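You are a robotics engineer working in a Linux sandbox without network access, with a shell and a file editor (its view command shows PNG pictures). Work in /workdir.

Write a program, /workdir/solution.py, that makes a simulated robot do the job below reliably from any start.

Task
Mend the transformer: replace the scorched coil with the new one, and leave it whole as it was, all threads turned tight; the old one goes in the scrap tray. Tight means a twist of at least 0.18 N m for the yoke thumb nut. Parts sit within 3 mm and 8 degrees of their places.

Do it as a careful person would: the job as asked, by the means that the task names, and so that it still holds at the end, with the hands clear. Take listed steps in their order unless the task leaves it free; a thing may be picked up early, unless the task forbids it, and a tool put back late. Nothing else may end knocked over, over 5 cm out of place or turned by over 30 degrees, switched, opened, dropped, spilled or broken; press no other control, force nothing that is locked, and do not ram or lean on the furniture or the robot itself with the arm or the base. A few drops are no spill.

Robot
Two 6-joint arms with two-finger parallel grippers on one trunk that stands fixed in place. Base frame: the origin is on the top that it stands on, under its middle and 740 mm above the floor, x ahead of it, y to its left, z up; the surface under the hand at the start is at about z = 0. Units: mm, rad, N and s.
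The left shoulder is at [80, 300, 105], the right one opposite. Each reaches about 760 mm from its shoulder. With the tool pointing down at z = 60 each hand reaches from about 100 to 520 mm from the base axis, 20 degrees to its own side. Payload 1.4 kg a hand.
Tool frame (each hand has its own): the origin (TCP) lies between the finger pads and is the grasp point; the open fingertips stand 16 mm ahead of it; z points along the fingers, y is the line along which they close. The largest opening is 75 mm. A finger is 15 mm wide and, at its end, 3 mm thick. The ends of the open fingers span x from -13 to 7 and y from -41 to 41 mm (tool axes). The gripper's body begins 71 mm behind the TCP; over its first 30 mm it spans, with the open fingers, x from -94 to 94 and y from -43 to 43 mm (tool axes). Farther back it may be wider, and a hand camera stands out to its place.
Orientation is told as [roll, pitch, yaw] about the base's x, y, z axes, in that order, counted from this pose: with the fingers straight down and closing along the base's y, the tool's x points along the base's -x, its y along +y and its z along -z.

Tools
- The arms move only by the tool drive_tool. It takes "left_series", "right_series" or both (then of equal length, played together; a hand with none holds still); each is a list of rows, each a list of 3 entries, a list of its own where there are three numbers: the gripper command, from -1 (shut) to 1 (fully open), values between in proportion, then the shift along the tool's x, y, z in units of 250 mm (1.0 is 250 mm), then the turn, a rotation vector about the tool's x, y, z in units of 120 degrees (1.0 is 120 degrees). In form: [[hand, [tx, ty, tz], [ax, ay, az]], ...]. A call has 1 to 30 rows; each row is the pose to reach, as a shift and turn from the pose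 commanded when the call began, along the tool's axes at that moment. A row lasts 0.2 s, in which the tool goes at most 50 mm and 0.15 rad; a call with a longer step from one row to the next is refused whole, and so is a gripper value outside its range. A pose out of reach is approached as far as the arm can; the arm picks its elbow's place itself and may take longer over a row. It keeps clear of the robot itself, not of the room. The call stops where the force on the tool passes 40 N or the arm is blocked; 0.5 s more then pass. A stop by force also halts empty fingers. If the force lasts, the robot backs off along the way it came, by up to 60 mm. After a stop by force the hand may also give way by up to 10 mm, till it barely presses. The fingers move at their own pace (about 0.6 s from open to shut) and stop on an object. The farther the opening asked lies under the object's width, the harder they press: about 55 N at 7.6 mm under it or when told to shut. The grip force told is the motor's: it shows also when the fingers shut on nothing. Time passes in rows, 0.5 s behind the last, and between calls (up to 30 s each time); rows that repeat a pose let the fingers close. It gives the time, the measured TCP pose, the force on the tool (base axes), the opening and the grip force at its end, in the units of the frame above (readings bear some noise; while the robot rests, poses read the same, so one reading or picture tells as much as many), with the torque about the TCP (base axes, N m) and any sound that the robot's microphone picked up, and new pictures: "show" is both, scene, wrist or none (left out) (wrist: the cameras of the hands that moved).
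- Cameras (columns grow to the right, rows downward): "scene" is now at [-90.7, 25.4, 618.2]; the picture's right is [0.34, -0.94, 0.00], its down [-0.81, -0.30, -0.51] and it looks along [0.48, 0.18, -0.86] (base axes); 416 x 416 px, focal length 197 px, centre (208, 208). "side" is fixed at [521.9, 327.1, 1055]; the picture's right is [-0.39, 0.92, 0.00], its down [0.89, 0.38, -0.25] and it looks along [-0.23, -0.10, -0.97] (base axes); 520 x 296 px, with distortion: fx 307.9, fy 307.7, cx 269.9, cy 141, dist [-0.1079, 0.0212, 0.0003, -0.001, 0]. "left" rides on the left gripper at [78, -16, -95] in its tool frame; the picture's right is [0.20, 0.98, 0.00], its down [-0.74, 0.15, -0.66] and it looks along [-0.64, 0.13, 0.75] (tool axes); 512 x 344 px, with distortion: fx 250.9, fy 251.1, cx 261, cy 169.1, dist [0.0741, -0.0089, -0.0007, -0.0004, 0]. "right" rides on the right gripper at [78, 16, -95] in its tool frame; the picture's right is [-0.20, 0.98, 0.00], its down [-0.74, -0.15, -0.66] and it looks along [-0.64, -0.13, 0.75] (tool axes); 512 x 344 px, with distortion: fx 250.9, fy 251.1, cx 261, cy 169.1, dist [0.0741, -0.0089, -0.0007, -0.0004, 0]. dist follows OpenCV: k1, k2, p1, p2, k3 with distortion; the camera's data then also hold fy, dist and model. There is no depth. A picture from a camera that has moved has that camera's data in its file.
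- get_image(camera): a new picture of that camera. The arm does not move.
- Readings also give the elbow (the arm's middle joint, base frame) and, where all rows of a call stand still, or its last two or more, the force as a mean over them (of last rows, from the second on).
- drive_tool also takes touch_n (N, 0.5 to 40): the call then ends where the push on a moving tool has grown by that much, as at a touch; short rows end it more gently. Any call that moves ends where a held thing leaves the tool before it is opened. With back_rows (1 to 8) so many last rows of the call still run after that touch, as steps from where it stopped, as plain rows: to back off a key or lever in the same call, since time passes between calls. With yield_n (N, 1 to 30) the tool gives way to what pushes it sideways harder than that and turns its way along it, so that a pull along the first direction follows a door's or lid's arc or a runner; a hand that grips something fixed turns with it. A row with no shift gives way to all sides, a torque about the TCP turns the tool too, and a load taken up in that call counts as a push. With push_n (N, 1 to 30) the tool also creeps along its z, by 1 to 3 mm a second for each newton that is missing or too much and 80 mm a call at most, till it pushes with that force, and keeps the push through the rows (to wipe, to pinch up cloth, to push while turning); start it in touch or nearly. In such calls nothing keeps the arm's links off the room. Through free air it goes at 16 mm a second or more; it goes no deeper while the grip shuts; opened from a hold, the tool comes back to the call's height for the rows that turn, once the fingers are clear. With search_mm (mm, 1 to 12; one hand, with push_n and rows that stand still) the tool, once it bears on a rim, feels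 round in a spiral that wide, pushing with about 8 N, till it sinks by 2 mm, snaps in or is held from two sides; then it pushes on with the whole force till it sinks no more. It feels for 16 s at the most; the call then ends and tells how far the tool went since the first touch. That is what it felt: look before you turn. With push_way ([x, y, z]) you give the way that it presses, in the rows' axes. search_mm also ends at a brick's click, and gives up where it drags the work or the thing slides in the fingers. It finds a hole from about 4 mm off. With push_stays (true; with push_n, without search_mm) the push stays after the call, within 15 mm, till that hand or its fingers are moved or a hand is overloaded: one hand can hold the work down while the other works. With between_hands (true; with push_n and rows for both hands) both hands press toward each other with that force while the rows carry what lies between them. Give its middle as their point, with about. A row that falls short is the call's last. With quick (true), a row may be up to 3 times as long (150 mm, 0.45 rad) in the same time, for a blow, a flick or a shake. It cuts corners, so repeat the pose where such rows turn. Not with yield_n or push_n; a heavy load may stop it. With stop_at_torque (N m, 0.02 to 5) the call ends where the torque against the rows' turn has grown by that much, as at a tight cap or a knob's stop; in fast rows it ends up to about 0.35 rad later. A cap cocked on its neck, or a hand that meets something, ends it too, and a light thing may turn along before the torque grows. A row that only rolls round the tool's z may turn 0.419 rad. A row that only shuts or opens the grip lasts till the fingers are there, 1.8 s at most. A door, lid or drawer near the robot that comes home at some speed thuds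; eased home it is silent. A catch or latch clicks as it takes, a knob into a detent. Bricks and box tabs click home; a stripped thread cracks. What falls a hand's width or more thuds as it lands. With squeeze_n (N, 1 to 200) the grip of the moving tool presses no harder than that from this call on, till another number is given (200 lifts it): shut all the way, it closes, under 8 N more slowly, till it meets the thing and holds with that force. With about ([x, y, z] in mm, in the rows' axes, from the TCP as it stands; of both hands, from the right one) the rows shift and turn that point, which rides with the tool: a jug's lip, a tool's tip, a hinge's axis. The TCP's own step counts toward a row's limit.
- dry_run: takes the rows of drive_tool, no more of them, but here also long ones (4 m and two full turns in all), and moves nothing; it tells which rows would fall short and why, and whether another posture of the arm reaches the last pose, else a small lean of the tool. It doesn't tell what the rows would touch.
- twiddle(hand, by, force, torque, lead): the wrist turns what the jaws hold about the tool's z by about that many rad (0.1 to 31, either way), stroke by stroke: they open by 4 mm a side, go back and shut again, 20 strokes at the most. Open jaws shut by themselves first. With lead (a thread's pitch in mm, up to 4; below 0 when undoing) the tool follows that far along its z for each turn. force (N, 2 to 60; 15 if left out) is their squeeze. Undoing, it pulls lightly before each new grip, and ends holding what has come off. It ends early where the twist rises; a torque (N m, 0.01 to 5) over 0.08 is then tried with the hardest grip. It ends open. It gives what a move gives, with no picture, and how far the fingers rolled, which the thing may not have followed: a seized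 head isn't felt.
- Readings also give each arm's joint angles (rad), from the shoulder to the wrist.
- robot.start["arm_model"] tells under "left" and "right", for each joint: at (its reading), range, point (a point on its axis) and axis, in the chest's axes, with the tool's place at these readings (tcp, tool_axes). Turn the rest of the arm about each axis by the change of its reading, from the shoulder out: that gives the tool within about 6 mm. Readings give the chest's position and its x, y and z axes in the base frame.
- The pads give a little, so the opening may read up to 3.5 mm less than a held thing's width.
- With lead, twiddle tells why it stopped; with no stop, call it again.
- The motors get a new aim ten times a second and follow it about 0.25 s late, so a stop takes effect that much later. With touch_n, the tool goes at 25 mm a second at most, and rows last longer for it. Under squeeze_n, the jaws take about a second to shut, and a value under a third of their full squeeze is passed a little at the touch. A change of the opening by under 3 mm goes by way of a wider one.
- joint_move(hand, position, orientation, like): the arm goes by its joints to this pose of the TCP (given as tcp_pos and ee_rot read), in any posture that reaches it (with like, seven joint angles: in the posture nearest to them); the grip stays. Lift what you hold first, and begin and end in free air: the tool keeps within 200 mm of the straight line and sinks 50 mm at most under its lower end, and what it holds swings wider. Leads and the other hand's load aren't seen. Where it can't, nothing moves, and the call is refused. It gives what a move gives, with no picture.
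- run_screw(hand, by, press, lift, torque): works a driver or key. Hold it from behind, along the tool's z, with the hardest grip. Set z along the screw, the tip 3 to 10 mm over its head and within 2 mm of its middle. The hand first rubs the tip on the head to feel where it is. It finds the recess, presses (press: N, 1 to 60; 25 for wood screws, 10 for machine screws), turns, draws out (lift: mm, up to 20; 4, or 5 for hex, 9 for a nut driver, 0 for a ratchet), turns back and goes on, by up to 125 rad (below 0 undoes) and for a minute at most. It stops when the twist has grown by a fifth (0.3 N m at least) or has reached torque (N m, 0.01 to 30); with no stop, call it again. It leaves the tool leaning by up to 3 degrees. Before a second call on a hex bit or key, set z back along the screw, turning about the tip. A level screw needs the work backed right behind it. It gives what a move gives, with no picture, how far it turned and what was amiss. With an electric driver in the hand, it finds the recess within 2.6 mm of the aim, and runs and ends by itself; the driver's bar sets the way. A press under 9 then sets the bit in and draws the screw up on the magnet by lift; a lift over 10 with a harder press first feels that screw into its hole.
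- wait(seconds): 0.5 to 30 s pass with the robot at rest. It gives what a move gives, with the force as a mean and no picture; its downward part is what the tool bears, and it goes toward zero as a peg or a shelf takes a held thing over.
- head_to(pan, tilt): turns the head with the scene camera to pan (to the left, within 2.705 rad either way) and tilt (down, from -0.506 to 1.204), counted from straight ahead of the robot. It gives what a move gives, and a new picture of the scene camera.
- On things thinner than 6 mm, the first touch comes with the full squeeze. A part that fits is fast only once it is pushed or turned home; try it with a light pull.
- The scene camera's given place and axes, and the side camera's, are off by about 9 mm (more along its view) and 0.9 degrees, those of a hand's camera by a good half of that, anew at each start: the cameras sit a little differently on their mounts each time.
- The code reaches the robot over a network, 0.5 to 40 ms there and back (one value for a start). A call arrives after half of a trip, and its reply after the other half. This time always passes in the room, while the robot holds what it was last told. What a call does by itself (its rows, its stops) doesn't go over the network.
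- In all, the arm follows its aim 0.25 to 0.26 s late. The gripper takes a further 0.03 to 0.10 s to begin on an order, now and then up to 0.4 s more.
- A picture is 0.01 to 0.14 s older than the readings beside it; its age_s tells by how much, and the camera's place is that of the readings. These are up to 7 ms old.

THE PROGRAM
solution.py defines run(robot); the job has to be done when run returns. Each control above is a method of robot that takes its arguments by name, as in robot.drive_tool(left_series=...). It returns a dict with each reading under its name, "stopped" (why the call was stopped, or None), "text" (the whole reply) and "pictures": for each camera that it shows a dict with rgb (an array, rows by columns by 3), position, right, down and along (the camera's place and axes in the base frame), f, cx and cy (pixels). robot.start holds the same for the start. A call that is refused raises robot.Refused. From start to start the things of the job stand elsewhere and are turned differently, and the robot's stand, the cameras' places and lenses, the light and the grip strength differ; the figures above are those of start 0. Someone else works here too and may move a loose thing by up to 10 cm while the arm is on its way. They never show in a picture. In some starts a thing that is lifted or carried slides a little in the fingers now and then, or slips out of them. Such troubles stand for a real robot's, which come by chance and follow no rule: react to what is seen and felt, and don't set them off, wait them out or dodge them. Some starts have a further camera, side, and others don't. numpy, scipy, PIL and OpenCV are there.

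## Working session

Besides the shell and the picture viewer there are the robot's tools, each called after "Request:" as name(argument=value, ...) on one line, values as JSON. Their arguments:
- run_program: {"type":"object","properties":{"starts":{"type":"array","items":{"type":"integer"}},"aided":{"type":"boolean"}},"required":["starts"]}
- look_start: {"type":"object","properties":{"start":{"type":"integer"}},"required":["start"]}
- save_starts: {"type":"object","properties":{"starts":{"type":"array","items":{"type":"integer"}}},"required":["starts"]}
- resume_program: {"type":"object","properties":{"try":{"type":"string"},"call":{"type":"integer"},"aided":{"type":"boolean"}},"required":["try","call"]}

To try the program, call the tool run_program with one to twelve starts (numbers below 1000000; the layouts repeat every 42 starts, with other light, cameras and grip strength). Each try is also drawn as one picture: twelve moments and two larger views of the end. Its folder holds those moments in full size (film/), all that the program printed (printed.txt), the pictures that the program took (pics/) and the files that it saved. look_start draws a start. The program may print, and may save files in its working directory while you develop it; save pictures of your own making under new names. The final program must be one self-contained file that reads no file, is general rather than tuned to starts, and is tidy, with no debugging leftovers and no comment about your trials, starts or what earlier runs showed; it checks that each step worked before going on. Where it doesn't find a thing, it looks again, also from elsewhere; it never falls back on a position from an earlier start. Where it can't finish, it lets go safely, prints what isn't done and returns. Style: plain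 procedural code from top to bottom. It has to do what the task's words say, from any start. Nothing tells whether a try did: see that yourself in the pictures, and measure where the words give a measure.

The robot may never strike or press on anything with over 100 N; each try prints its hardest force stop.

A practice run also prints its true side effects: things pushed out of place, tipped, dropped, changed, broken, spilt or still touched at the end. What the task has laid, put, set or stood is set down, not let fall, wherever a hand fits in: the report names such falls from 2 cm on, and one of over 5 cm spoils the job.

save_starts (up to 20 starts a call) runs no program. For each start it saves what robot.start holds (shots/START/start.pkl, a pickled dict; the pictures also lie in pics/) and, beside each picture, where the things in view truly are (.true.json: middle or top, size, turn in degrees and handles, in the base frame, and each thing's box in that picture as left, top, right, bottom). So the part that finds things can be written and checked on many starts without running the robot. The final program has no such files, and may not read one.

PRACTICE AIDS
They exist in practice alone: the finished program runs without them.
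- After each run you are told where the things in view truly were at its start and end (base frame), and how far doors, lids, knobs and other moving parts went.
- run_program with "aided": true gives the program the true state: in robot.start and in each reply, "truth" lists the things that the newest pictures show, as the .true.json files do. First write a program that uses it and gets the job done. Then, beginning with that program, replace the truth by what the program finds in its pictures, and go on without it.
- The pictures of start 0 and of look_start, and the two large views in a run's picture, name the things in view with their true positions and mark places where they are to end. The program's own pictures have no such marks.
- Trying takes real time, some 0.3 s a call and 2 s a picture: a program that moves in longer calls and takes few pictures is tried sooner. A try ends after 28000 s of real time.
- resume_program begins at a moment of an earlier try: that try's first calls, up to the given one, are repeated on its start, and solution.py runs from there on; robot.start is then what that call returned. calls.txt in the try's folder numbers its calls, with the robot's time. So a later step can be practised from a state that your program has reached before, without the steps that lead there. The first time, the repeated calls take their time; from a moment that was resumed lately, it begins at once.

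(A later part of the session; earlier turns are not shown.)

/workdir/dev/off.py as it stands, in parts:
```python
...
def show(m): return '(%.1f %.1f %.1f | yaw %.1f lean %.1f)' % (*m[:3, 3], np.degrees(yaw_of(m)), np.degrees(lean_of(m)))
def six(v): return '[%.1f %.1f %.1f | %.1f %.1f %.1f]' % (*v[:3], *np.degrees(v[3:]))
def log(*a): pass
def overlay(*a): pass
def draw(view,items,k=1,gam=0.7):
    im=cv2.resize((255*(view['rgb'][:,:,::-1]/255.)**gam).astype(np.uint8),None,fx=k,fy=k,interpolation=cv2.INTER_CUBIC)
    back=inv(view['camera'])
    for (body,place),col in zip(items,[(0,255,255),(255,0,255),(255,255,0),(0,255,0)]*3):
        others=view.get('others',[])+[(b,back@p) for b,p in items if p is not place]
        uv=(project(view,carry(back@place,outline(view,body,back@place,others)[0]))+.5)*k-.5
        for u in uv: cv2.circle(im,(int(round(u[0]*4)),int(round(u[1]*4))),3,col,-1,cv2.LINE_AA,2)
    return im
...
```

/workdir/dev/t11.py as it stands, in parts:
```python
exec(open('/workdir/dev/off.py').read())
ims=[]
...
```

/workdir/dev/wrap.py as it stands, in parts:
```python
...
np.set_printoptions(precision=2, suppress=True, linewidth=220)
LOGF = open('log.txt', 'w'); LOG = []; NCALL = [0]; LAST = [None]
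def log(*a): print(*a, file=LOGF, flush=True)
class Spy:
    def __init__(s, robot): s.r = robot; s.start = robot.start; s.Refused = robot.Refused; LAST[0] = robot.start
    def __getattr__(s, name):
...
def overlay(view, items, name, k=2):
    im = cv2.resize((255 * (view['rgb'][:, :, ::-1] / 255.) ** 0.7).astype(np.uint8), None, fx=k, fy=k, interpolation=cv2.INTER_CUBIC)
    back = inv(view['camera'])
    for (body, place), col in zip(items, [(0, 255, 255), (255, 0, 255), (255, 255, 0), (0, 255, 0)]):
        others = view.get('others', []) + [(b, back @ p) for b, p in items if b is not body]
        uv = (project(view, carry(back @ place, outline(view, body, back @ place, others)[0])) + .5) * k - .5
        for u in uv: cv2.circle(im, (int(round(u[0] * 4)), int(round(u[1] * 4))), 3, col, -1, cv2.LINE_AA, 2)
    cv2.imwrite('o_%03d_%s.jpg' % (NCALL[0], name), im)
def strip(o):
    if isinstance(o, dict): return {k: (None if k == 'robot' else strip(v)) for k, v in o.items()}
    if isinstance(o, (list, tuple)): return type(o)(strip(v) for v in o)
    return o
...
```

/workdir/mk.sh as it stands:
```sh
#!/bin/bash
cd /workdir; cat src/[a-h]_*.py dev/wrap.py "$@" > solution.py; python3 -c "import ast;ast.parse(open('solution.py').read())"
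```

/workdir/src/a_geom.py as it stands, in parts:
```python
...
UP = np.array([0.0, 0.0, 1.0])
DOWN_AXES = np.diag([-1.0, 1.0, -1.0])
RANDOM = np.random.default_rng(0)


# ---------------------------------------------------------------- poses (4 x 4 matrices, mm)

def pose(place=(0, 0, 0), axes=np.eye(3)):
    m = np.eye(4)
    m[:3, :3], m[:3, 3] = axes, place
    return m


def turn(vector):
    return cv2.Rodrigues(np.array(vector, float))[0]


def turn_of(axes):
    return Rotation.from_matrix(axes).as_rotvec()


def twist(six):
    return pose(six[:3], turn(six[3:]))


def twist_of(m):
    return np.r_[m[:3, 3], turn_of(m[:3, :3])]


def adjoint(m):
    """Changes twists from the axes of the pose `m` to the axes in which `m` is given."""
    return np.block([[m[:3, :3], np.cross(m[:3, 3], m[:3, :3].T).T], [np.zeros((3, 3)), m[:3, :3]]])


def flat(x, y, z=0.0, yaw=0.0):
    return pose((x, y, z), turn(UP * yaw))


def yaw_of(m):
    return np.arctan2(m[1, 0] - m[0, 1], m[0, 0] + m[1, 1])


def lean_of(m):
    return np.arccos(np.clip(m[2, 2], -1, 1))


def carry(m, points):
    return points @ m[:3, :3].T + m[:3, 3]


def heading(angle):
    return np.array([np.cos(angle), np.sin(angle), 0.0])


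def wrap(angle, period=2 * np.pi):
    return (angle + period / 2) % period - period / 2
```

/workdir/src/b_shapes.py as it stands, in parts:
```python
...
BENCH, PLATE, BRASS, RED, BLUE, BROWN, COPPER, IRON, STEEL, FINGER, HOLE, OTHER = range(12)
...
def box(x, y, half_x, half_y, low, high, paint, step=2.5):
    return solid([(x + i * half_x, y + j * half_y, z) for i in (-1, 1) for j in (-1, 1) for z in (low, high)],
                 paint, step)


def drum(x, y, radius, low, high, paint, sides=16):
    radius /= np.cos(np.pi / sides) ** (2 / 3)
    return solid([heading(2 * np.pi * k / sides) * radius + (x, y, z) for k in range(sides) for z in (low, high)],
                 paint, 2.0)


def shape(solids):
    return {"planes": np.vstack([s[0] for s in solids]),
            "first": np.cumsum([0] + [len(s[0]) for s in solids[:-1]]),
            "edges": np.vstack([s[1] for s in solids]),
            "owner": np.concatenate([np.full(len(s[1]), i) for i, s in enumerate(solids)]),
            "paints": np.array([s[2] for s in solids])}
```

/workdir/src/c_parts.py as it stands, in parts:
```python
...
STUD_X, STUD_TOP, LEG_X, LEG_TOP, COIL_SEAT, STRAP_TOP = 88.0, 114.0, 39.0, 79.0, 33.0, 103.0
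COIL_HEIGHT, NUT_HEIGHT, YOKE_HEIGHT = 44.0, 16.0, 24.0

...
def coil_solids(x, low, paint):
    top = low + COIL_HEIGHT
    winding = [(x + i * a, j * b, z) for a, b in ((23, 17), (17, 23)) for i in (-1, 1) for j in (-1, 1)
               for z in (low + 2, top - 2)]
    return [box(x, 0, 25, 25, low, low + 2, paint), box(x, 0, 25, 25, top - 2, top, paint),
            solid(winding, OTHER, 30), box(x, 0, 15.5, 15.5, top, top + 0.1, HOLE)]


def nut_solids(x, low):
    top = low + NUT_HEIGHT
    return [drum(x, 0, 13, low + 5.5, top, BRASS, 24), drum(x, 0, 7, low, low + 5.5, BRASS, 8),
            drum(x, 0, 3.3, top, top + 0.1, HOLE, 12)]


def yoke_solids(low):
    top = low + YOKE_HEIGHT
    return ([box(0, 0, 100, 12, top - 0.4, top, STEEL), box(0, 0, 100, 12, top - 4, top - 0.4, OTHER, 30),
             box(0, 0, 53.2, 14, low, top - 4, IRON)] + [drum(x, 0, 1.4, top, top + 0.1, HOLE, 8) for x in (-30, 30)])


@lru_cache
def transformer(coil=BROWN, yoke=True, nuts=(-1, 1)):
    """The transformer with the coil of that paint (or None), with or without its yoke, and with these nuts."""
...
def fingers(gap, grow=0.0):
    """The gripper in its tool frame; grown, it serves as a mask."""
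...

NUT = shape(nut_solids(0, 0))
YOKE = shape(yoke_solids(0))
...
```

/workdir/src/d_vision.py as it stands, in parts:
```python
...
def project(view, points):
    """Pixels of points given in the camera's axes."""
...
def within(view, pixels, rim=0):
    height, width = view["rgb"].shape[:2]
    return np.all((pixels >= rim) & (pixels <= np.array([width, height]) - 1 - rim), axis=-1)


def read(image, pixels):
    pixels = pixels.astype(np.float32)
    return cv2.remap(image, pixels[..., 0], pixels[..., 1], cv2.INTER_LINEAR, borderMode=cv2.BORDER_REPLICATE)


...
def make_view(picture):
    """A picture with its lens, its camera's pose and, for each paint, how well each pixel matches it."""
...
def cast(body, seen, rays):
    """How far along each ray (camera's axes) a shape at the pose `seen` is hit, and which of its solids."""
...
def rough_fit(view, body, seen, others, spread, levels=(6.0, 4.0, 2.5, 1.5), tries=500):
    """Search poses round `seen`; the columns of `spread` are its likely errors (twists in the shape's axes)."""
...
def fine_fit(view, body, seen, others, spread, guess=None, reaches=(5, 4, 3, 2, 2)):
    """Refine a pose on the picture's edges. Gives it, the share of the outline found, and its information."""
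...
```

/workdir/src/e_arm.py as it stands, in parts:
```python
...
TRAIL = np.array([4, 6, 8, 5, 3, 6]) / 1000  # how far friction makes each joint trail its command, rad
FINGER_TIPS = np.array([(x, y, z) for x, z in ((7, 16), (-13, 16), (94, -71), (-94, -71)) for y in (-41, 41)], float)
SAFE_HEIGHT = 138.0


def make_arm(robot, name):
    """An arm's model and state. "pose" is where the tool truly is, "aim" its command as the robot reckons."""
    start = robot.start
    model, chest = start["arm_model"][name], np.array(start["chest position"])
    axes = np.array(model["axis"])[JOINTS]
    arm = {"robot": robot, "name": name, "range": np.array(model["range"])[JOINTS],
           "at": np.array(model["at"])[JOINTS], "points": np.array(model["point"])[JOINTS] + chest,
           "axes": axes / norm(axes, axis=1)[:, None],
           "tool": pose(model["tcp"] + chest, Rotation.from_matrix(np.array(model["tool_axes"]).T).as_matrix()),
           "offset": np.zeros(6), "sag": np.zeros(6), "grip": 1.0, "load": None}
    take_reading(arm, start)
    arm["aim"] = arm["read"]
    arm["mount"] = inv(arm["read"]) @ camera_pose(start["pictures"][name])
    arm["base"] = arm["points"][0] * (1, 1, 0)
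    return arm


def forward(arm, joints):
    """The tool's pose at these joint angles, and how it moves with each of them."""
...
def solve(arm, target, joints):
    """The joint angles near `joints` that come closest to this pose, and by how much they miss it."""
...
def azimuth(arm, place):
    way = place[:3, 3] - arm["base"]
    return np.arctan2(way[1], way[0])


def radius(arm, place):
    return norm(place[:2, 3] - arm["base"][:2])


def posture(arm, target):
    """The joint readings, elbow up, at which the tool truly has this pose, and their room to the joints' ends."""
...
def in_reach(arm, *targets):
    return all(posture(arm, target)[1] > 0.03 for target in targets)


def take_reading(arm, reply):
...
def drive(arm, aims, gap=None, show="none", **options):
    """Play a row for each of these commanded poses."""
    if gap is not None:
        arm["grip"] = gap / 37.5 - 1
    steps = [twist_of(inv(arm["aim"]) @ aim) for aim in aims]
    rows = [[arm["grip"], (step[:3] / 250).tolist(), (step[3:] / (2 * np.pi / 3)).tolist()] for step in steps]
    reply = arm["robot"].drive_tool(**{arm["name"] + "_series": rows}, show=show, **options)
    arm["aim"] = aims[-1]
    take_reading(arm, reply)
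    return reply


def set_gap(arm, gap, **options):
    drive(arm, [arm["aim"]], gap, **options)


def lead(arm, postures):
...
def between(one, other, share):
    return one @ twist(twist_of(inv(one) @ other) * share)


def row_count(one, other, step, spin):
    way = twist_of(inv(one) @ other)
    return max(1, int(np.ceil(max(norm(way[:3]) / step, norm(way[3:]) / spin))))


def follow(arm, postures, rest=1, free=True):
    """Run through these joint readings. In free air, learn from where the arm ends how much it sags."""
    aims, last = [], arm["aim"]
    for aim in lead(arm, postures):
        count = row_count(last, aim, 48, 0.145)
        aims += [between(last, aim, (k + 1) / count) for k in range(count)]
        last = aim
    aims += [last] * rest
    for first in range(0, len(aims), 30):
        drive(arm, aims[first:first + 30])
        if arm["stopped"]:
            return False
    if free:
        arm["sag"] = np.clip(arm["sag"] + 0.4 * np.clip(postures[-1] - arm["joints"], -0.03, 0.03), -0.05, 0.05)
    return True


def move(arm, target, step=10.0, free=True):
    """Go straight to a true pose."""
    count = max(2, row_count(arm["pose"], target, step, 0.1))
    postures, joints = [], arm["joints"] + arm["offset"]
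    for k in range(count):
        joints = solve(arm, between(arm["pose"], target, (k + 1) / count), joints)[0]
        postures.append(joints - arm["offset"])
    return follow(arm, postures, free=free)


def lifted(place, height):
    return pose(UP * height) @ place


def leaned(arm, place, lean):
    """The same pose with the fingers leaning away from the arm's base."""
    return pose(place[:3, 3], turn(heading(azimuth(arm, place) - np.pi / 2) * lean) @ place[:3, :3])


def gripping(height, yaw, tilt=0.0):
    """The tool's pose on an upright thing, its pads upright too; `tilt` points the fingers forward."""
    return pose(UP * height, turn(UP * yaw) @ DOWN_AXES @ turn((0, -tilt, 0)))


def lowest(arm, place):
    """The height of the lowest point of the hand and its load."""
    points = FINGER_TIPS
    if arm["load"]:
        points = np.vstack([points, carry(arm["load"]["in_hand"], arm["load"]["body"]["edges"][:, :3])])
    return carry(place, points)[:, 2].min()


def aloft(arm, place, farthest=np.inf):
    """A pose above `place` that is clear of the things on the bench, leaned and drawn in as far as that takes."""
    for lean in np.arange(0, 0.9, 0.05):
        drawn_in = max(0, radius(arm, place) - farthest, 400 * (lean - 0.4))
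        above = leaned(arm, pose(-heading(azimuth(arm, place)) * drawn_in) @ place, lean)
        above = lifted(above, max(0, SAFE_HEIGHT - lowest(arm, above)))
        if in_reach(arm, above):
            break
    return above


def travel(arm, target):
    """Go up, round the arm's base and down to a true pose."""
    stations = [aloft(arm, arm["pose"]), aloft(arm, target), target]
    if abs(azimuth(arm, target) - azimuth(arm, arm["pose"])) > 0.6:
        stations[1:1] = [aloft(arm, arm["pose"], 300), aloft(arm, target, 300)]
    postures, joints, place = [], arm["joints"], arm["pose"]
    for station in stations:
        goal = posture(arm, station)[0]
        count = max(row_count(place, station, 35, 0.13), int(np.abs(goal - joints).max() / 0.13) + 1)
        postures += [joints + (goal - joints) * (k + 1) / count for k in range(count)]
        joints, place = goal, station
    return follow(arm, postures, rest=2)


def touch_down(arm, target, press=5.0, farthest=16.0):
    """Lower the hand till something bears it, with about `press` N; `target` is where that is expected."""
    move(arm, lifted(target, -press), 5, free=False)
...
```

```bash
cd /workdir && mkdir -p old/src2 && cp src/* old/src2/ && python3 - <<'E'
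import re
p='src/a_geom.py'; s=open(p).read()
s=s.replace('''RANDOM = np.random.default_rng(0)
''','''RANDOM = np.random.default_rng(0)


class Setback(Exception):
    """A step didn't work."""
''')
s=s.replace('''def heading(angle):''','''def lifted(place, height):
    return pose(UP * height) @ place


def apart(one, other):
    return norm(one[:2, 3] - other[:2, 3])


def heading(angle):''')
open(p,'w').write(s)

p='src/b_shapes.py'; s=open(p).read()
s=s.replace('''def shape(solids):
    return {"planes": np.vstack([s[0] for s in solids]),
            "first": np.cumsum([0] + [len(s[0]) for s in solids[:-1]]),
            "edges": np.vstack([s[1] for s in solids]),
''','''def shape(solids):
    edges = np.vstack([s[1] for s in solids])
    return {"planes": np.vstack([s[0] for s in solids]),
            "first": np.cumsum([0] + [len(s[0]) for s in solids[:-1]]),
            "edges": edges, "size": edges[:, :3].max(0),
''')
open(p,'w').write(s.rstrip('\n')+'\n\n\n')

p='src/c_parts.py'; s=open(p).read()
a=s.index('@lru_cache\ndef transformer'); b=s.index('@lru_cache\ndef fingers')
s=s[:a]+'''def tray_solids():
    return ([box(0, 0, 75, 60, 0, TRAY_FLOOR, RED)] + [box(x, 0, 2.5, 60, 0, 40, RED) for x in (-72.5, 72.5)]
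            + [box(0, y, 75, 2.5, 0, 40, RED) for y in (-57.5, 57.5)])


@lru_cache
def transformer(parts):
    """The transformer with these parts on it, each given by its name and how far it stands above its seat."""
    solids = [box(0, 0, 110, 55, 0, 8.5, PLATE, 3.5), box(0, 0, 58, 25, 8.5, COIL_SEAT, OTHER, 30)]
    for side, paint in ((-1, RED), (1, BLUE)):
        solids += [drum(side * LEG_X, -40, 7, 8.5, 8.6, paint), drum(side * STUD_X, 0, 3, 8.5, STUD_TOP, OTHER, 8),
                   box(side * LEG_X, 0, 14, 14, COIL_SEAT, LEG_TOP, IRON)]
    solids += coil_solids(-LEG_X, COIL_SEAT, RED)
    for name, rise in parts:
        part = PARTS[name]
        solids += part["solids"](part["seat"][0, 3], part["seat"][2, 3] + rise, part["paint"])
    return shape(solids)


'''+s[b:]
s=s[:s.index('NUT = shape')]+'''# paint, mark: the colour by which a thing is spotted, and the middle of that colour; spot: its rough radius;
# turns: in how many positions it looks the same; width, grip: what the fingers span, and the height of the grasp
# point; seat: its place on the transformer; entry: how far above that it meets the leg or the studs.
COIL = {"solids": coil_solids, "mark": (0, 0, 38), "spot": 18, "turns": 4, "width": 50, "grip": 36,
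        "seat": pose((LEG_X, 0, COIL_SEAT)), "entry": LEG_TOP - COIL_SEAT}
NUT = {"solids": nut_solids, "paint": BRASS, "mark": (0, 0, 13), "spot": 9, "turns": 12, "width": 26, "grip": 20,
       "entry": STUD_TOP - STRAP_TOP - THREAD}
PARTS = {"first nut": {**NUT, "seat": pose((STUD_X, 0, STRAP_TOP))},
         "second nut": {**NUT, "seat": pose((-STUD_X, 0, STRAP_TOP))},
         "yoke": {"solids": yoke_solids, "paint": STEEL, "mark": (0, 0, 24), "spot": 35, "turns": 2, "width": 28,
                  "grip": 21, "seat": pose((0, 0, LEG_TOP)), "entry": STUD_TOP - STRAP_TOP + 4},
         "old coil": {**COIL, "paint": BROWN},
         "new coil": {**COIL, "paint": BLUE}}


def make_things():
    """The things of the job. A "place" is on the bench; a part with a "rise" is on the transformer instead."""
    things = {name: {**part, "body": shape(part["solids"](0, 0, part["paint"])), "rise": 0.0}
              for name, part in PARTS.items()}
    things["new coil"]["rise"] = None
    things["tray"] = {"body": shape(tray_solids()), "paint": RED, "mark": (0, 0, 20), "spot": 40, "turns": 2}
    things["transformer"] = {"paint": RED, "mark": (-LEG_X, 0, 60), "spot": 18, "turns": 1}
    for name, thing in things.items():
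        thing.update(name=name, place=None, missing=False)
    return things


def mounted(thing):
    return thing.get("rise") is not None


def body_of(things, thing, without=None):
    if thing["name"] != "transformer":
        return thing["body"]
    return transformer(tuple((name, round(part["rise"])) for name, part in things.items()
                             if mounted(part) and part is not without))


def place_of(things, thing):
    if mounted(thing):
        return things["transformer"]["place"] @ lifted(thing["seat"], thing["rise"])
    return thing["place"]


def surroundings(things, without=None):
    """The shapes and places of the things that are known to stand on the bench."""
    return [(body_of(things, thing, without), thing["place"]) for thing in things.values()
            if thing["place"] is not None and not thing["missing"] and thing is not without]
'''
s=s.replace('COIL_HEIGHT, NUT_HEIGHT, YOKE_HEIGHT = 44.0, 16.0, 24.0','COIL_HEIGHT, NUT_HEIGHT, YOKE_HEIGHT, TRAY_FLOOR = 44.0, 16.0, 24.0, 4.0\nPITCH, THREAD = 1.0, 6.0  # a nut\'s rise in one turn, and the rise at which it leaves the thread')
s=s.replace('def nut_solids(x, low):','def nut_solids(x, low, paint):').replace('top, BRASS, 24), drum(x, 0, 7, low, low + 5.5, BRASS, 8)','top, paint, 24), drum(x, 0, 7, low, low + 5.5, paint, 8)')
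a=s.index('def yoke_solids'); b=s.index('def tray_solids')
s=s[:a]+'''def yoke_solids(x, low, paint):
    top = low + YOKE_HEIGHT
    return [box(x, 0, 100, 12, top - 0.4, top, paint), box(x, 0, 100, 12, top - 4, top - 0.4, OTHER, 30),
            box(x, 0, 53.2, 14, low, top - 4, IRON),
            drum(x - 30, 0, 1.4, top, top + 0.1, HOLE, 8), drum(x + 30, 0, 1.4, top, top + 0.1, HOLE, 8)]


'''+s[b:]
open(p,'w').write(s)

p='src/d_vision.py'; s=open(p).read()
s+='''

def match(view, body, seen, others):
    """From 0 to 1: how well the picture has the shape's paints where they would show, and the bench round them."""
    ahead = carry(seen, body["edges"][::5, :3])
    ways = ahead[:, :2] / np.maximum(ahead[:, 2:], 20)
    steps = np.linspace(-0.12, 1.12, 26)
    rays = np.stack(np.meshgrid(steps, steps), -1).reshape(-1, 2) * np.ptp(ways, axis=0) + ways.min(0)
    rays = np.c_[rays, np.ones(len(rays))]
    depth, hit = cast(body, seen, rays)
    paint, pixels = np.where(np.isfinite(depth), body["paints"][hit], BENCH), project(view, rays)
    shown = within(view, pixels) & (norm(rays, axis=1) < 1.8)
    for other_body, other_seen in others:
        shown &= cast(other_body, other_seen, rays)[0] >= depth
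    if shown[paint != BENCH].sum() < 0.45 * (paint != BENCH).sum():
        return 0.0
    shown &= (paint != OTHER) & (paint != HOLE)
    paint, (x, y) = paint[shown], np.rint(pixels[shown]).astype(int).T
    counts, likely = np.bincount(paint, minlength=1), np.bincount(paint, view["paint"][paint, y, x], minlength=1)
    weights = np.minimum(counts, 40) / max(1, np.minimum(counts, 40).sum())
    return np.exp(weights @ np.log(likely / np.maximum(counts, 1) + 0.03)) if len(paint) > 40 else 0.0
'''
open(p,'w').write(s)

p='src/e_arm.py'; s=open(p).read()
s=s.replace('''FINGER_TIPS = np.array([(x, y, z) for x, z in ((7, 16), (-13, 16), (94, -71), (-94, -71)) for y in (-41, 41)], float)
SAFE_HEIGHT = 138.0
''','''SAFE_HEIGHT = 138.0
WRIST = np.array([-44.0, 0.0, -135.0])
# The outermost points of the open hand, in tool axes: fingertips, fingers, their bases and the camera.
HAND = np.array([(x, side * y, z) for side in (-1, 1) for x, y, z in (
    (7, 42, 16), (-13, 42, 16), (-35, 52, -20), (8, 62, -50), (-45, 62, -50), (-92, 62, -50), (-92, 20, -60),
    (55, 20, -100), (100, 20, -100))], float)
''')
s=s.replace('''"grip": 1.0, "load": None}''','''"grip": 1.0, "load": None, "views": [],
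           "crowding": np.zeros(CELLS.shape[:3], np.float32)}''')
s=s.replace('''    arm["aim"] = aims[-1]
    take_reading(arm, reply)
    return reply
''','''    arm["aim"] = aims[-1]
    take_reading(arm, reply)
    if arm["load"] and arm["gap"] < arm["load"]["thing"]["width"] - 10:
        load, arm["load"] = arm["load"], None
        load["thing"].update(place=arm["pose"] @ load["in_hand"], missing=True)
        arm["sag"] = load["sag"]
        raise Setback(f"the {load['thing']['name']} slipped out of the fingers")
    return reply
''')
s=s.replace('''def set_gap(arm, gap, **options):
    drive(arm, [arm["aim"]], gap, **options)
''','''def set_gap(arm, gap):
    drive(arm, [arm["aim"]], min(gap, 75))
''')
s=s.replace('''        if arm["stopped"]:
            return False
    if free:
        arm["sag"] = np.clip(arm["sag"] + 0.4 * np.clip(postures[-1] - arm["joints"], -0.03, 0.03), -0.05, 0.05)
    return True
''','''        if arm["stopped"]:
            raise Setback(f"the {arm['name']} arm was stopped: {arm['stopped']}")
    if free:
        arm["sag"] = np.clip(arm["sag"] + 0.4 * np.clip(postures[-1] - arm["joints"], -0.03, 0.03), -0.05, 0.05)
''')
s=s[:s.index('def move(arm')]+'''def gripping(height, yaw, tilt=0.0):
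    """The tool's pose on an upright thing, its pads upright too; `tilt` points the fingers forward."""
    return pose(UP * (height + 2 * tilt), turn(UP * yaw) @ DOWN_AXES @ turn((0, -tilt, 0)))


def leaned(arm, place, lean):
    """The same pose with the fingers leaning away from the arm's base."""
    return pose(place[:3, 3], turn(heading(azimuth(arm, place) - np.pi / 2) * lean) @ place[:3, :3])


def eased(arm, place):
    """The same pose, leaned as little as it takes to bring it into reach."""
    for lean in np.arange(0, 0.9, 0.015):
        if posture(arm, leaned(arm, place, lean))[1] > 0.015:
            return leaned(arm, place, lean)
    return place


def move(arm, target, step=10.0, free=True):
    """Go straight to a true pose."""
    count = max(2, row_count(arm["pose"], target, step, 0.1))
    follow(arm, [posture(arm, eased(arm, between(arm["pose"], target, (k + 1) / count)))[0] for k in range(count)],
           free=free)


def touch_down(arm, target, press=5.0, farthest=20.0):
    """Lower the hand till something bears it, with about `press` N; `target` is where that is expected."""
    depth = press
    move(arm, lifted(target, -depth), 5, free=False)
    while arm["pose"][2, 3] - target[2, 3] + depth < press - 1 and depth < farthest:
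        depth += 3
        move(arm, lifted(target, -depth), 5, free=False)


def relax(arm):
    """Command the pose that the arm has, so that it presses on nothing."""
    follow(arm, [arm["joints"]], rest=0, free=False)


# ---------------------------------------------------------------- keeping clear of the room

CELL, LEVEL = 10.0, 30.0
CELLS = np.mgrid[0:300:LEVEL, -300:900:CELL, -900:900:CELL].transpose(1, 2, 3, 0)[..., [1, 2, 0]]


def update_map(arm, things):
    """How crowded the space is, from 0 to 1. What the camera has seen the bench through is free, and all above it."""
    free = (norm(CELLS[..., :2] - arm["base"][:2], axis=-1) < 150) & (CELLS[..., 2] > 60)
    for view in arm["views"]:
        ahead = carry(inv(view["camera"]), CELLS)
        pixels = project(view, ahead)
        shown = within(view, pixels) & (norm(ahead[..., :2], axis=-1) < 1.5 * ahead[..., 2])
        bench = cv2.erode(cv2.blur(view["paint"][BENCH], (3, 3)), np.ones((3, 3))) > 0.6
        free[shown] |= bench[tuple(np.rint(pixels[shown]).astype(int).T[::-1])]
    free = np.logical_or.accumulate(free)
    for body, place in surroundings(things):
        over = np.all(np.abs(carry(inv(place), CELLS[0])[..., :2]) < body["size"][:2] + 8, axis=-1)
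        free[:, over] = CELLS[:, over, 2] > body["size"][2]
    arm["crowding"] = np.array([0.7 * cv2.GaussianBlur(level, (0, 0), 1.5) + 0.3 * cv2.GaussianBlur(level, (0, 0), 4.5)
                                for level in np.float32(~free)])


def crowding(arm, points):
    cells = ((points - CELLS[0, 0, 0] + (CELL / 2, CELL / 2, -10)) / (CELL, CELL, LEVEL)).astype(int)[:, [2, 0, 1]]
    return arm["crowding"][tuple(np.clip(cells, 0, np.array(CELLS.shape[:3]) - 1).T)].sum()


def hand_points(arm, hand):
    """The outermost points of the hand and of the wrist's housing, with the tool at this pose."""
    wrist = pose(carry(hand, WRIST))
    outward = heading(azimuth(arm, wrist))
    return np.vstack([carry(hand, HAND), wrist[:3, 3] + outward * 60, wrist[:3, 3] + outward * 95])


def load_points(arm, hand):
    load = arm["load"]
    return carry(hand @ load["in_hand"], load["thing"]["body"]["edges"][::4, :3]) if load else hand[None, :3, 3]


def aloft(arm, place, farthest=np.inf):
    """A pose above `place` that is clear of the things on the bench, leaned and drawn in as far as that takes."""
    for lean in np.arange(0, 0.9, 0.05):
        drawn_in = max(0, radius(arm, place) - farthest, 400 * (lean - 0.4))
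        above = leaned(arm, pose(-heading(azimuth(arm, place)) * drawn_in) @ place, lean)
        lowest = min(carry(above, HAND)[:, 2].min(), load_points(arm, above)[:, 2].min())
        above = lifted(above, max(0, SAFE_HEIGHT - lowest))
        if in_reach(arm, above):
            break
    return above


def route(arm, stations):
    """Joint readings that lead through these poses."""
    postures, joints, place = [], arm["joints"], arm["pose"]
    for station in stations:
        goal = posture(arm, station)[0]
        count = max(row_count(place, station, 35, 0.13), int(np.abs(goal - joints).max() / 0.13) + 1)
        postures += [joints + (goal - joints) * (k + 1) / count for k in range(count)]
        joints, place = goal, station
    return postures


def travel(arm, target):
    """Go up, round the arm's base as far drawn in as the room asks, and down to a true pose."""
    def cost(postures):
        hands = [forward(arm, joints + arm["offset"])[0] for joints in postures]
        return 0.02 * len(hands) + np.sum([crowding(arm, hand_points(arm, hand)) ** 2 for hand in hands])

    up, down = [aloft(arm, arm["pose"])], [aloft(arm, target), target]
    detours = [[]] + [[aloft(arm, arm["pose"], farthest), aloft(arm, target, farthest)] for farthest in (300, 220, 140)]
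    follow(arm, min((route(arm, up + detour + down) for detour in detours), key=cost), rest=2)
'''
open(p,'w').write(s)
E
cat > src/f_look.py <<'E'


# ---------------------------------------------------------------- finding things with a hand's camera

HAND_DOUBT = np.array([3, 3, 3, 0.012, 0.012, 0.012])  # how far a hand may be from where it is believed to be
PLANE = np.mgrid[-300:900:5, -900:900:5, 0:1].transpose(1, 2, 3, 0)[:, :, 0].astype(float)


def place_camera(arm, view):
    """Note where the camera was for this picture, by what is now known of the arm, and what it held before it."""
    view["hand"] = forward(arm, view["joints"] + arm["offset"])[0]
    view["camera"] = view["hand"] @ arm["mount"]
    view["fingers"] = [(fingers(round(view["gap"]), 1.5), inv(arm["mount"]))]
    return view


def look(arm):
    view = make_view(drive(arm, [arm["aim"]], show="wrist")["pictures"][arm["name"]])
    view.update(joints=arm["joints"], gap=arm["gap"])
    return place_camera(arm, view)


def in_the_way(view, others):
    back = inv(view["camera"])
    return view["fingers"] + [(body, back @ place) for body, place in others]


def locate(view, body, guess, own, hand, others):
    """Fit a shape near `guess`, given the likely errors of its own pose and of the hand's."""
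    spread = np.c_[np.diag(own), adjoint(inv(guess) @ view["hand"] @ pose((-20, 0, -50))) * hand]
    spread = np.linalg.cholesky(spread @ spread.T + 1e-10 * np.eye(6))
    guess, others = inv(view["camera"]) @ guess, in_the_way(view, others)
    seen, found, information = fine_fit(view, body, rough_fit(view, body, guess, others, spread), others, spread, guess)
    return view["camera"] @ seen, found, information


def upright(place):
    return flat(*place[:3, 3], yaw_of(place))


def patches(view, thing):
    """The places over the bench where the picture has most of a thing's paint."""
    ahead = carry(inv(view["camera"]), PLANE + UP * thing["mark"][2])
    pixels = project(view, ahead)
    shown = within(view, pixels) & (norm(ahead[..., :2], axis=-1) < 1.5 * ahead[..., 2])
    share = cv2.GaussianBlur(read(view["paint"][thing["paint"]], pixels) * shown, (0, 0), thing["spot"] / 5)
    peaks = (share == cv2.dilate(share, np.ones((7, 7)))) & (share > 0.04)
    return PLANE[peaks][np.argsort(-share[peaks])[:8]]


def spot(things, view, thing):
    """Search a whole picture for a thing that stands on the bench. Gives how sure that is, and the fit."""
    body, others = body_of(things, thing), surroundings(things, thing)
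    back, hiding = inv(view["camera"]), in_the_way(view, others)
    guesses = [flat(*patch, yaw) @ pose(np.multiply(thing["mark"], (-1, -1, 0)))
               for patch in patches(view, thing) for yaw in np.arange(0, 2 * np.pi / thing["turns"] - 0.01, np.pi / 9)]
    guesses.sort(key=lambda guess: -match(view, body, back @ guess, hiding))
    best = (0.0, None, None)
    for guess in guesses[:3]:
        own = (thing["spot"] / 3 + 3, thing["spot"] / 3 + 3, 0, 0, 0, 0.15)
        place, found, information = locate(view, body, guess, own, HAND_DOUBT * 2.5, others)
        sure = found * match(view, body, back @ place, hiding)
        log('   spot', thing['name'], show(place), round(found, 2), round(sure, 2))
        if sure > best[0] and lean_of(place) < 0.15:
            best = (sure, place, information)
    return best


def calibrate_camera(arm, views):
    """Find how the camera sits on its mount, from the outline of the open fingers."""
    guess, spread = inv(arm["mount"]), adjoint(arm["mount"]) * (3, 3, 6, 0.005, 0.005, 0.005)
    fits = []
    for view in views:
        body = fingers(round(view["gap"], 1))
        fits.append(fine_fit(view, body, rough_fit(view, body, guess, [], spread), [], spread, guess))
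    best = sorted(fits, key=lambda fit: -fit[1])[:3]
    log('fingers', [(round(f[1], 2), six(twist_of(f[0] @ arm['mount']))) for f in fits])
    if best[1][1] > 0.5:
        arm["mount"] = inv(guess @ twist(np.median([twist_of(inv(guess) @ fit[0]) for fit in best], axis=0)))


def learn_offsets(arm, view, core, information):
    """Refine the joints' reading errors from where the transformer is seen: one step of a Kalman filter."""
    if "anchor" not in arm:
        arm["anchor"] = flat(core[0, 3], core[1, 3], 0, yaw_of(core))
        arm["doubt"] = np.diag(np.square([0.01, 0.015, 0.015, 0.02, 0.025, 0.04, 20, 20, 0.1]))
    anchor, tcp, from_hand = arm["anchor"], view["hand"][:3, 3], inv(view["hand"]) @ core
    error = anchor @ inv(core)
    miss = np.r_[carry(error, tcp) - tcp, turn_of(error[:3, :3])]
    slope = np.c_[forward(arm, view["joints"] + arm["offset"])[1], -np.eye(6)[:, :2],
                  -np.r_[np.cross(UP, tcp - anchor[:3, 3]), UP]]
    lever = adjoint(pose(-tcp) @ core)
    noise = np.diag(np.square([0.8] * 3 + [0.006] * 3)) + 4 * lever @ inv(information + 1e-3 * np.eye(6)) @ lever.T
    doubt = arm["doubt"] + np.diag(np.square([0.0005] * 6 + [0.1, 0.1, 0.001]))
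    if miss @ np.linalg.solve(slope @ doubt @ slope.T + noise, miss) > 40:
        doubt += np.diag(np.square([0] * 6 + [50, 50, 0.5]))
    gain = doubt @ slope.T @ inv(slope @ doubt @ slope.T + noise)
    step = gain @ miss
    arm["doubt"] = doubt - gain @ slope @ doubt
    arm["offset"] = arm["offset"] + step[:6]
    arm["anchor"] = flat(anchor[0, 3] + step[6], anchor[1, 3] + step[7], 0, yaw_of(anchor) + step[8])
    arm["pose"] = forward(arm, arm["joints"] + arm["offset"])[0]
    return place_camera(arm, view)["hand"] @ from_hand


def watch(things, arm, thing, doubt=1.0):
    """Take a picture, and correct by it the place of this thing and how the hand's load sits in the fingers."""
    view, load = look(arm), arm["load"]
    thing = things["transformer"] if mounted(thing) else thing
    body, others = body_of(things, thing), surroundings(things, thing)
    held = [(load["thing"]["body"], arm["pose"] @ load["in_hand"])] if load else []
    own = np.array([1, 1, 0, 0, 0, 0.5 / body["size"][0]]) * doubt ** 2
    place, found, information = locate(view, body, thing["place"], own, HAND_DOUBT * doubt, others + held)
    log('  watch', thing['name'], round(found, 2), round(match(view, body, inv(view['camera']) @ place, in_the_way(view, others + held)), 2), show(place), arm['offset'] * 1000)
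    shown = [(body, place)]
    if found < 0.45:
        overlay(view, shown, 'lost')
        thing["missing"] = True
        raise Setback(f"the {thing['name']} isn't where it was")
    if load:
        play = np.array([2, 0.7, 2, 0.015, 0.04, 0.015]) * doubt
        spread = adjoint(inv(load["in_hand"])) * play
        others = in_the_way(view, others + [(body, place)])
        body, guess = load["thing"]["body"], inv(arm["mount"]) @ load["in_hand"]
        seen, found, _ = fine_fit(view, body, rough_fit(view, body, guess, others, spread), others, spread, guess)
        if found > 0.45:
            load["in_hand"] = arm["mount"] @ seen
        shown.append((body, view['camera'] @ seen))
        log('  load', round(found, 2), 'slid', six(twist_of(arm['mount'] @ seen @ load["grasp"])), 'on thing', six(twist_of(inv(place) @ view['camera'] @ seen)))
    overlay(view, shown, 'watch')
    if thing["name"] != "transformer":
        thing["place"] = upright(place)
    elif load and load["thing"]["name"] == "yoke":
        thing["place"] = place
    else:
        thing["place"] = learn_offsets(arm, view, place, information)
    return view


def seen_on_seat(things, view, part):
    """Where a part on the transformer shows, counted from its seat; None if it isn't to be seen there."""
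    seat = things["transformer"]["place"] @ part["seat"]
    place, found, _ = locate(view, part["body"], lifted(seat, part["rise"] or 0), (1, 1, 2.5, 0.02, 0.02, 0.02),
                             np.zeros(6), surroundings(things, part))
    log('  on seat', part['name'], round(found, 2), six(twist_of(inv(seat) @ place)))
    return inv(seat) @ place if found > 0.5 else None


def lookout(arm, way, yaw):
    """A pose close to the arm's base from which the camera overlooks the bench."""
    return leaned(arm, pose(arm["base"] + heading(way) * 140) @ gripping(165, yaw), 0.15)


def draw_in(arm):
    yaw = yaw_of(arm["pose"][:3, :3] @ DOWN_AXES)
    travel(arm, aloft(arm, lookout(arm, azimuth(arm, arm["pose"]), yaw)))


def sweep(arm):
    """Take pictures of the bench all round the arm."""
    first, inward = not arm["views"], -np.sign(arm["base"][1])
    draw_in(arm)
    arm["views"] = []
    for way, yaw in ((0.3, -1.2), (0.3, -0.45), (0.3, 0.3), (0.9, 0.9), (1.3, 1.6)):
        travel(arm, aloft(arm, lookout(arm, way * inward, yaw * inward)))
        arm["views"].append(look(arm))
    if first:
        calibrate_camera(arm, arm["views"])


def pick_out(things, arm, thing, views):
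    """Look for a thing in these pictures of the arm, and note its place. Tells whether it was found."""
    sightings = [(*spot(things, place_camera(arm, view), thing), view) for view in views]
    sure, place, information, view = max(sightings, key=lambda sighting: sighting[0])
    log('pick out', thing['name'], arm['name'], [round(s[0], 2) for s in sightings], place is not None and show(place))
    if place is not None: overlay(view, [(body_of(things, thing), place)], 'spot_' + thing['name'][:4].strip())
    if sure < 0.25:
        return False
    if thing["name"] == "transformer":
        place = learn_offsets(arm, view, place, information)
    thing.update(place=upright(place), missing=False)
    return True


def refresh(things, arm):
    for view in arm["views"]:
        place_camera(arm, view)
    update_map(arm, things)


def search(things, arms, thing):
    """Find a thing: from round about where it last was, then all over the bench with one arm after the other."""
    arm, last = arms[0], thing["place"]
    if last is not None:
        way = azimuth(arm, last)
        for back, yaw in ((30, 0), (130, 0), (60, 1.2), (60, -1.2)):
            reach = np.clip(radius(arm, last) - back, 140, 380)
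            travel(arm, aloft(arm, pose(arm["base"] + heading(way) * reach) @ gripping(165, way + yaw)))
            if pick_out(things, arm, thing, [look(arm)]):
                return
    for arm in arms:
        sweep(arm)
        found = pick_out(things, arm, thing, arm["views"])
        if arm is not arms[0]:
            refresh(things, arm)
            travel(arm, lookout(arm, 0, 0))
        if found:
            return
    raise Setback(f"the {thing['name']} is nowhere to be seen")


def survey(things, arms):
    """Find the things, put the arm that is nearer to the transformer first, and learn its reading errors."""
    core = things["transformer"]
    search(things, arms, core)
    arms.sort(key=lambda arm: radius(arm, core["place"]))
    arm = arms[0]
    if "anchor" not in arm:
        if arms[1]["views"]:
            travel(arms[1], lookout(arms[1], 0, 0))
        sweep(arm)
        pick_out(things, arm, core, arm["views"])
    refresh(things, arm)
    for along, yaw in ((0, 0), (70, 1.2), (-70, -1.2)):
        over = core["place"] @ pose((along, 0, 0))
        yaw += azimuth(arm, over)
        travel(arm, aloft(arm, flat(*(over[:2, 3] - 25 * heading(yaw)[:2])) @ gripping(165, yaw)))
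        arm["views"].append(watch(things, arm, core, 2.5))
    for name in ("tray", "new coil"):
        if not pick_out(things, arm, things[name], arm["views"]):
            search(things, arms[::-1], things[name])
E
cat > dev/x9.py <<'E'
def report(things):
    for n, k in (('transformer', 'transformer core'), ('tray', 'scrap tray'), ('new coil', 'new coil')):
        t = [t for c in [dict(r=LAST[0])] + LOG[::-1] + [dict(r=START[0])] for t in c['r'].get('truth', []) if t['name'] == k and 'centre' in t]
        p = things[n]['place']
        if t and p is not None: log('RESULT', n, show(p), 'error', p[:2, 3] - t[0]['centre'][:2], 'yaw', round(np.degrees(wrap(yaw_of(p) - np.radians(t[0]['yaw']), 2 * np.pi / things[n]['turns'])), 1))
def main(robot):
    t0 = time.time()
    things = make_things(); arms = [make_arm(robot, n) for n in ('left', 'right')]
    try: survey(things, arms)
    except Setback as e: log('SETBACK', e)
    report(things)
    for a in arms:
        if a['views']: refresh(things, a); draw_map(a, things)
    pickle.dump(strip((things, [dict(a, views=[{k: v for k, v in w.items() if k != 'paint'} for w in a['views']]) for a in arms])), open('survey.pkl', 'wb'))
    log('real', time.time() - t0)
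E
python3 - <<'E'
p='/workdir/dev/wrap.py'; s=open(p).read()
s=s.replace("LAST = [None]","LAST = [None]; START = [None]").replace("LAST[0] = robot.start","LAST[0] = START[0] = robot.start")
s=s.replace("view.get('others', [])","view.get('fingers', [])")
s=s.replace("def strip(o):","""def draw_map(arm, things, marks=()):
    im = np.hstack([cv2.resize(np.uint8(255 - 255 * arm['crowding'][k][::-1, ::-1]), None, fx=3, fy=3, interpolation=cv2.INTER_NEAREST) for k in (0, 3, 7)])
    cv2.imwrite('map_%s_%03d.png' % (arm['name'], NCALL[0]), im)
def strip(o):""")
s=s.replace("if isinstance(o, dict): return {k: (None if k == 'robot' else strip(v)) for k, v in o.items()}","if isinstance(o, dict): return {k: (None if k in ('robot', 'solids') else strip(v)) for k, v in o.items()}")
open(p,'w').write(s)
p='/workdir/dev/off.py'; s=open(p).read()
s=s.replace("view.get('others',[])","view.get('fingers',[])")
open(p,'w').write(s)
E
mv src/g_work.py old/src2/g_work.py; ./mk.sh dev/x9.py
```

```text
(no output)
```

Request:
run_program(starts=[21,11,3,14], aided=true)

```text
start 21: the program ran to its end; ended at 69 s after 28 calls; force stops 0; side effects: none; picture: runs/018_start21/film.png
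truly, at the start (base frame, mm): transformer core middle [263.0, 160.0, 57.0], turned -91.0 degrees; red transformer coil middle [264.0, 199.0, 55.0], turned -91.0 degrees; new coil middle [17.0, -113.0, 22.0], turned -16.0 degrees; core yoke middle [263.0, 160.0, 91.0], turned -91.0 degrees; yoke thumb nut middle [264.0, 248.0, 111.0], turned -91.0 degrees; yoke thumb nut middle [262.0, 72.0, 111.0], turned -91.0 degrees; scorched coil middle [263.0, 121.0, 55.0], turned -91.0 degrees; scrap tray top [377.0, 351.0, 4.0], turned -140.0 degrees; scrap tray middle [377.0, 351.0, 20.0], turned -140.0 degrees; leaflet middle [426.0, -32.0, 133.0], turned -138.0 degrees; marker pen middle [120.0, -417.0, 9.0], turned -155.0 degrees
truly, at the end (base frame, mm): transformer core middle [263.0, 160.0, 57.0], turned -91.0 degrees; red transformer coil middle [264.0, 199.0, 55.0], turned -91.0 degrees; new coil middle [17.0, -113.0, 22.0], turned -16.0 degrees; core yoke middle [263.0, 160.0, 91.0], turned -91.0 degrees; yoke thumb nut middle [264.0, 248.0, 111.0], turned -91.0 degrees; yoke thumb nut middle [262.0, 72.0, 111.0], turned -91.0 degrees; scorched coil middle [263.0, 121.0, 55.0], turned -91.0 degrees; scrap tray middle [377.0, 351.0, 20.0], turned -140.0 degrees; marker pen middle [120.0, -417.0, 9.0], turned -155.0 degrees; leaflet middle [418.0, -29.0, 133.0], turned -140.0 degrees

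start 11: the program ran to its end; ended at 73 s after 29 calls; force stops 0; side effects: none; picture: runs/018_start11/film.png
truly, at the start (base frame, mm): transformer core middle [388.0, -216.0, 57.0], turned -25.0 degrees; red transformer coil middle [352.0, -200.0, 55.0], turned -25.0 degrees; new coil middle [577.0, -428.0, 22.0], turned -70.0 degrees; core yoke middle [388.0, -216.0, 91.0], turned -25.0 degrees; yoke thumb nut middle [308.0, -179.0, 111.0], turned -25.0 degrees; yoke thumb nut middle [468.0, -253.0, 111.0], turned -25.0 degrees; scorched coil middle [423.0, -232.0, 55.0], turned -25.0 degrees; scrap tray top [194.0, -37.0, 4.0], turned -63.0 degrees; leaflet middle [584.0, -95.0, 133.0], turned -46.0 degrees; scrap tray middle [194.0, -37.0, 20.0], turned -63.0 degrees
truly, at the end (base frame, mm): transformer core middle [388.0, -216.0, 57.0], turned -25.0 degrees; red transformer coil middle [352.0, -200.0, 55.0], turned -25.0 degrees; new coil middle [577.0, -428.0, 22.0], turned -70.0 degrees; core yoke middle [388.0, -216.0, 91.0], turned -25.0 degrees; yoke thumb nut middle [308.0, -179.0, 111.0], turned -25.0 degrees; yoke thumb nut middle [468.0, -253.0, 111.0], turned -25.0 degrees; scorched coil middle [423.0, -232.0, 55.0], turned -25.0 degrees; scrap tray top [194.0, -37.0, 4.0], turned -63.0 degrees; scrap tray middle [194.0, -37.0, 20.0], turned -63.0 degrees; leaflet middle [584.0, -95.0, 133.0], turned -46.0 degrees

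start 3: the program ran to its end; ended at 40 s after 17 calls; force stops 0; side effects: none; picture: runs/018_start3/film.png
truly, at the start (base frame, mm): transformer core middle [226.0, 134.0, 57.0], turned -124.0 degrees; red transformer coil middle [248.0, 167.0, 55.0], turned -124.0 degrees; new coil middle [205.0, -59.0, 22.0], turned 130.0 degrees; core yoke middle [226.0, 134.0, 91.0], turned -124.0 degrees; yoke thumb nut middle [275.0, 207.0, 111.0], turned -124.0 degrees; yoke thumb nut middle [177.0, 61.0, 111.0], turned -124.0 degrees; scorched coil middle [204.0, 102.0, 55.0], turned -124.0 degrees; scrap tray top [458.0, 215.0, 4.0], turned -138.0 degrees; scrap tray middle [458.0, 215.0, 20.0], turned -138.0 degrees; leaflet middle [465.0, -81.0, 133.0], turned -145.0 degrees
truly, at the end (base frame, mm): transformer core middle [226.0, 134.0, 57.0], turned -124.0 degrees; red transformer coil middle [248.0, 167.0, 55.0], turned -124.0 degrees; new coil middle [205.0, -59.0, 22.0], turned 130.0 degrees; core yoke middle [226.0, 134.0, 91.0], turned -124.0 degrees; yoke thumb nut middle [275.0, 207.0, 111.0], turned -124.0 degrees; yoke thumb nut middle [177.0, 61.0, 111.0], turned -124.0 degrees; scorched coil middle [204.0, 102.0, 55.0], turned -124.0 degrees; scrap tray top [458.0, 215.0, 4.0], turned -138.0 degrees; scrap tray middle [458.0, 215.0, 20.0], turned -138.0 degrees; leaflet middle [465.0, -81.0, 133.0], turned -145.0 degrees

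start 14: the program ran to its end; ended at 40 s after 17 calls; force stops 0; side effects: none; picture: runs/018_start14/film.png
truly, at the start (base frame, mm): transformer core middle [430.0, 121.0, 57.0], turned -136.0 degrees; red transformer coil middle [458.0, 148.0, 55.0], turned -136.0 degrees; new coil middle [259.0, -93.0, 22.0], turned -171.0 degrees; core yoke middle [430.0, 121.0, 91.0], turned -136.0 degrees; yoke thumb nut middle [493.0, 182.0, 111.0], turned -136.0 degrees; yoke thumb nut middle [367.0, 59.0, 111.0], turned -136.0 degrees; scorched coil middle [402.0, 93.0, 55.0], turned -136.0 degrees; scrap tray top [260.0, 185.0, 4.0], turned -160.0 degrees; scrap tray middle [260.0, 185.0, 20.0], turned -160.0 degrees; marker pen middle [191.0, -417.0, 9.0], turned -155.0 degrees; leaflet middle [494.0, -108.0, 133.0], turned -136.0 degrees
truly, at the end (base frame, mm): transformer core middle [430.0, 121.0, 57.0], turned -136.0 degrees; red transformer coil middle [458.0, 148.0, 55.0], turned -136.0 degrees; new coil middle [259.0, -93.0, 22.0], turned -171.0 degrees; core yoke middle [430.0, 121.0, 91.0], turned -136.0 degrees; yoke thumb nut middle [493.0, 182.0, 111.0], turned -136.0 degrees; yoke thumb nut middle [367.0, 59.0, 111.0], turned -136.0 degrees; scorched coil middle [402.0, 93.0, 55.0], turned -136.0 degrees; scrap tray top [260.0, 185.0, 4.0], turned -160.0 degrees; marker pen middle [191.0, -417.0, 9.0], turned -155.0 degrees; scrap tray middle [260.0, 185.0, 20.0], turned -160.0 degrees; leaflet middle [494.0, -108.0, 133.0], turned -136.0 degrees
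```

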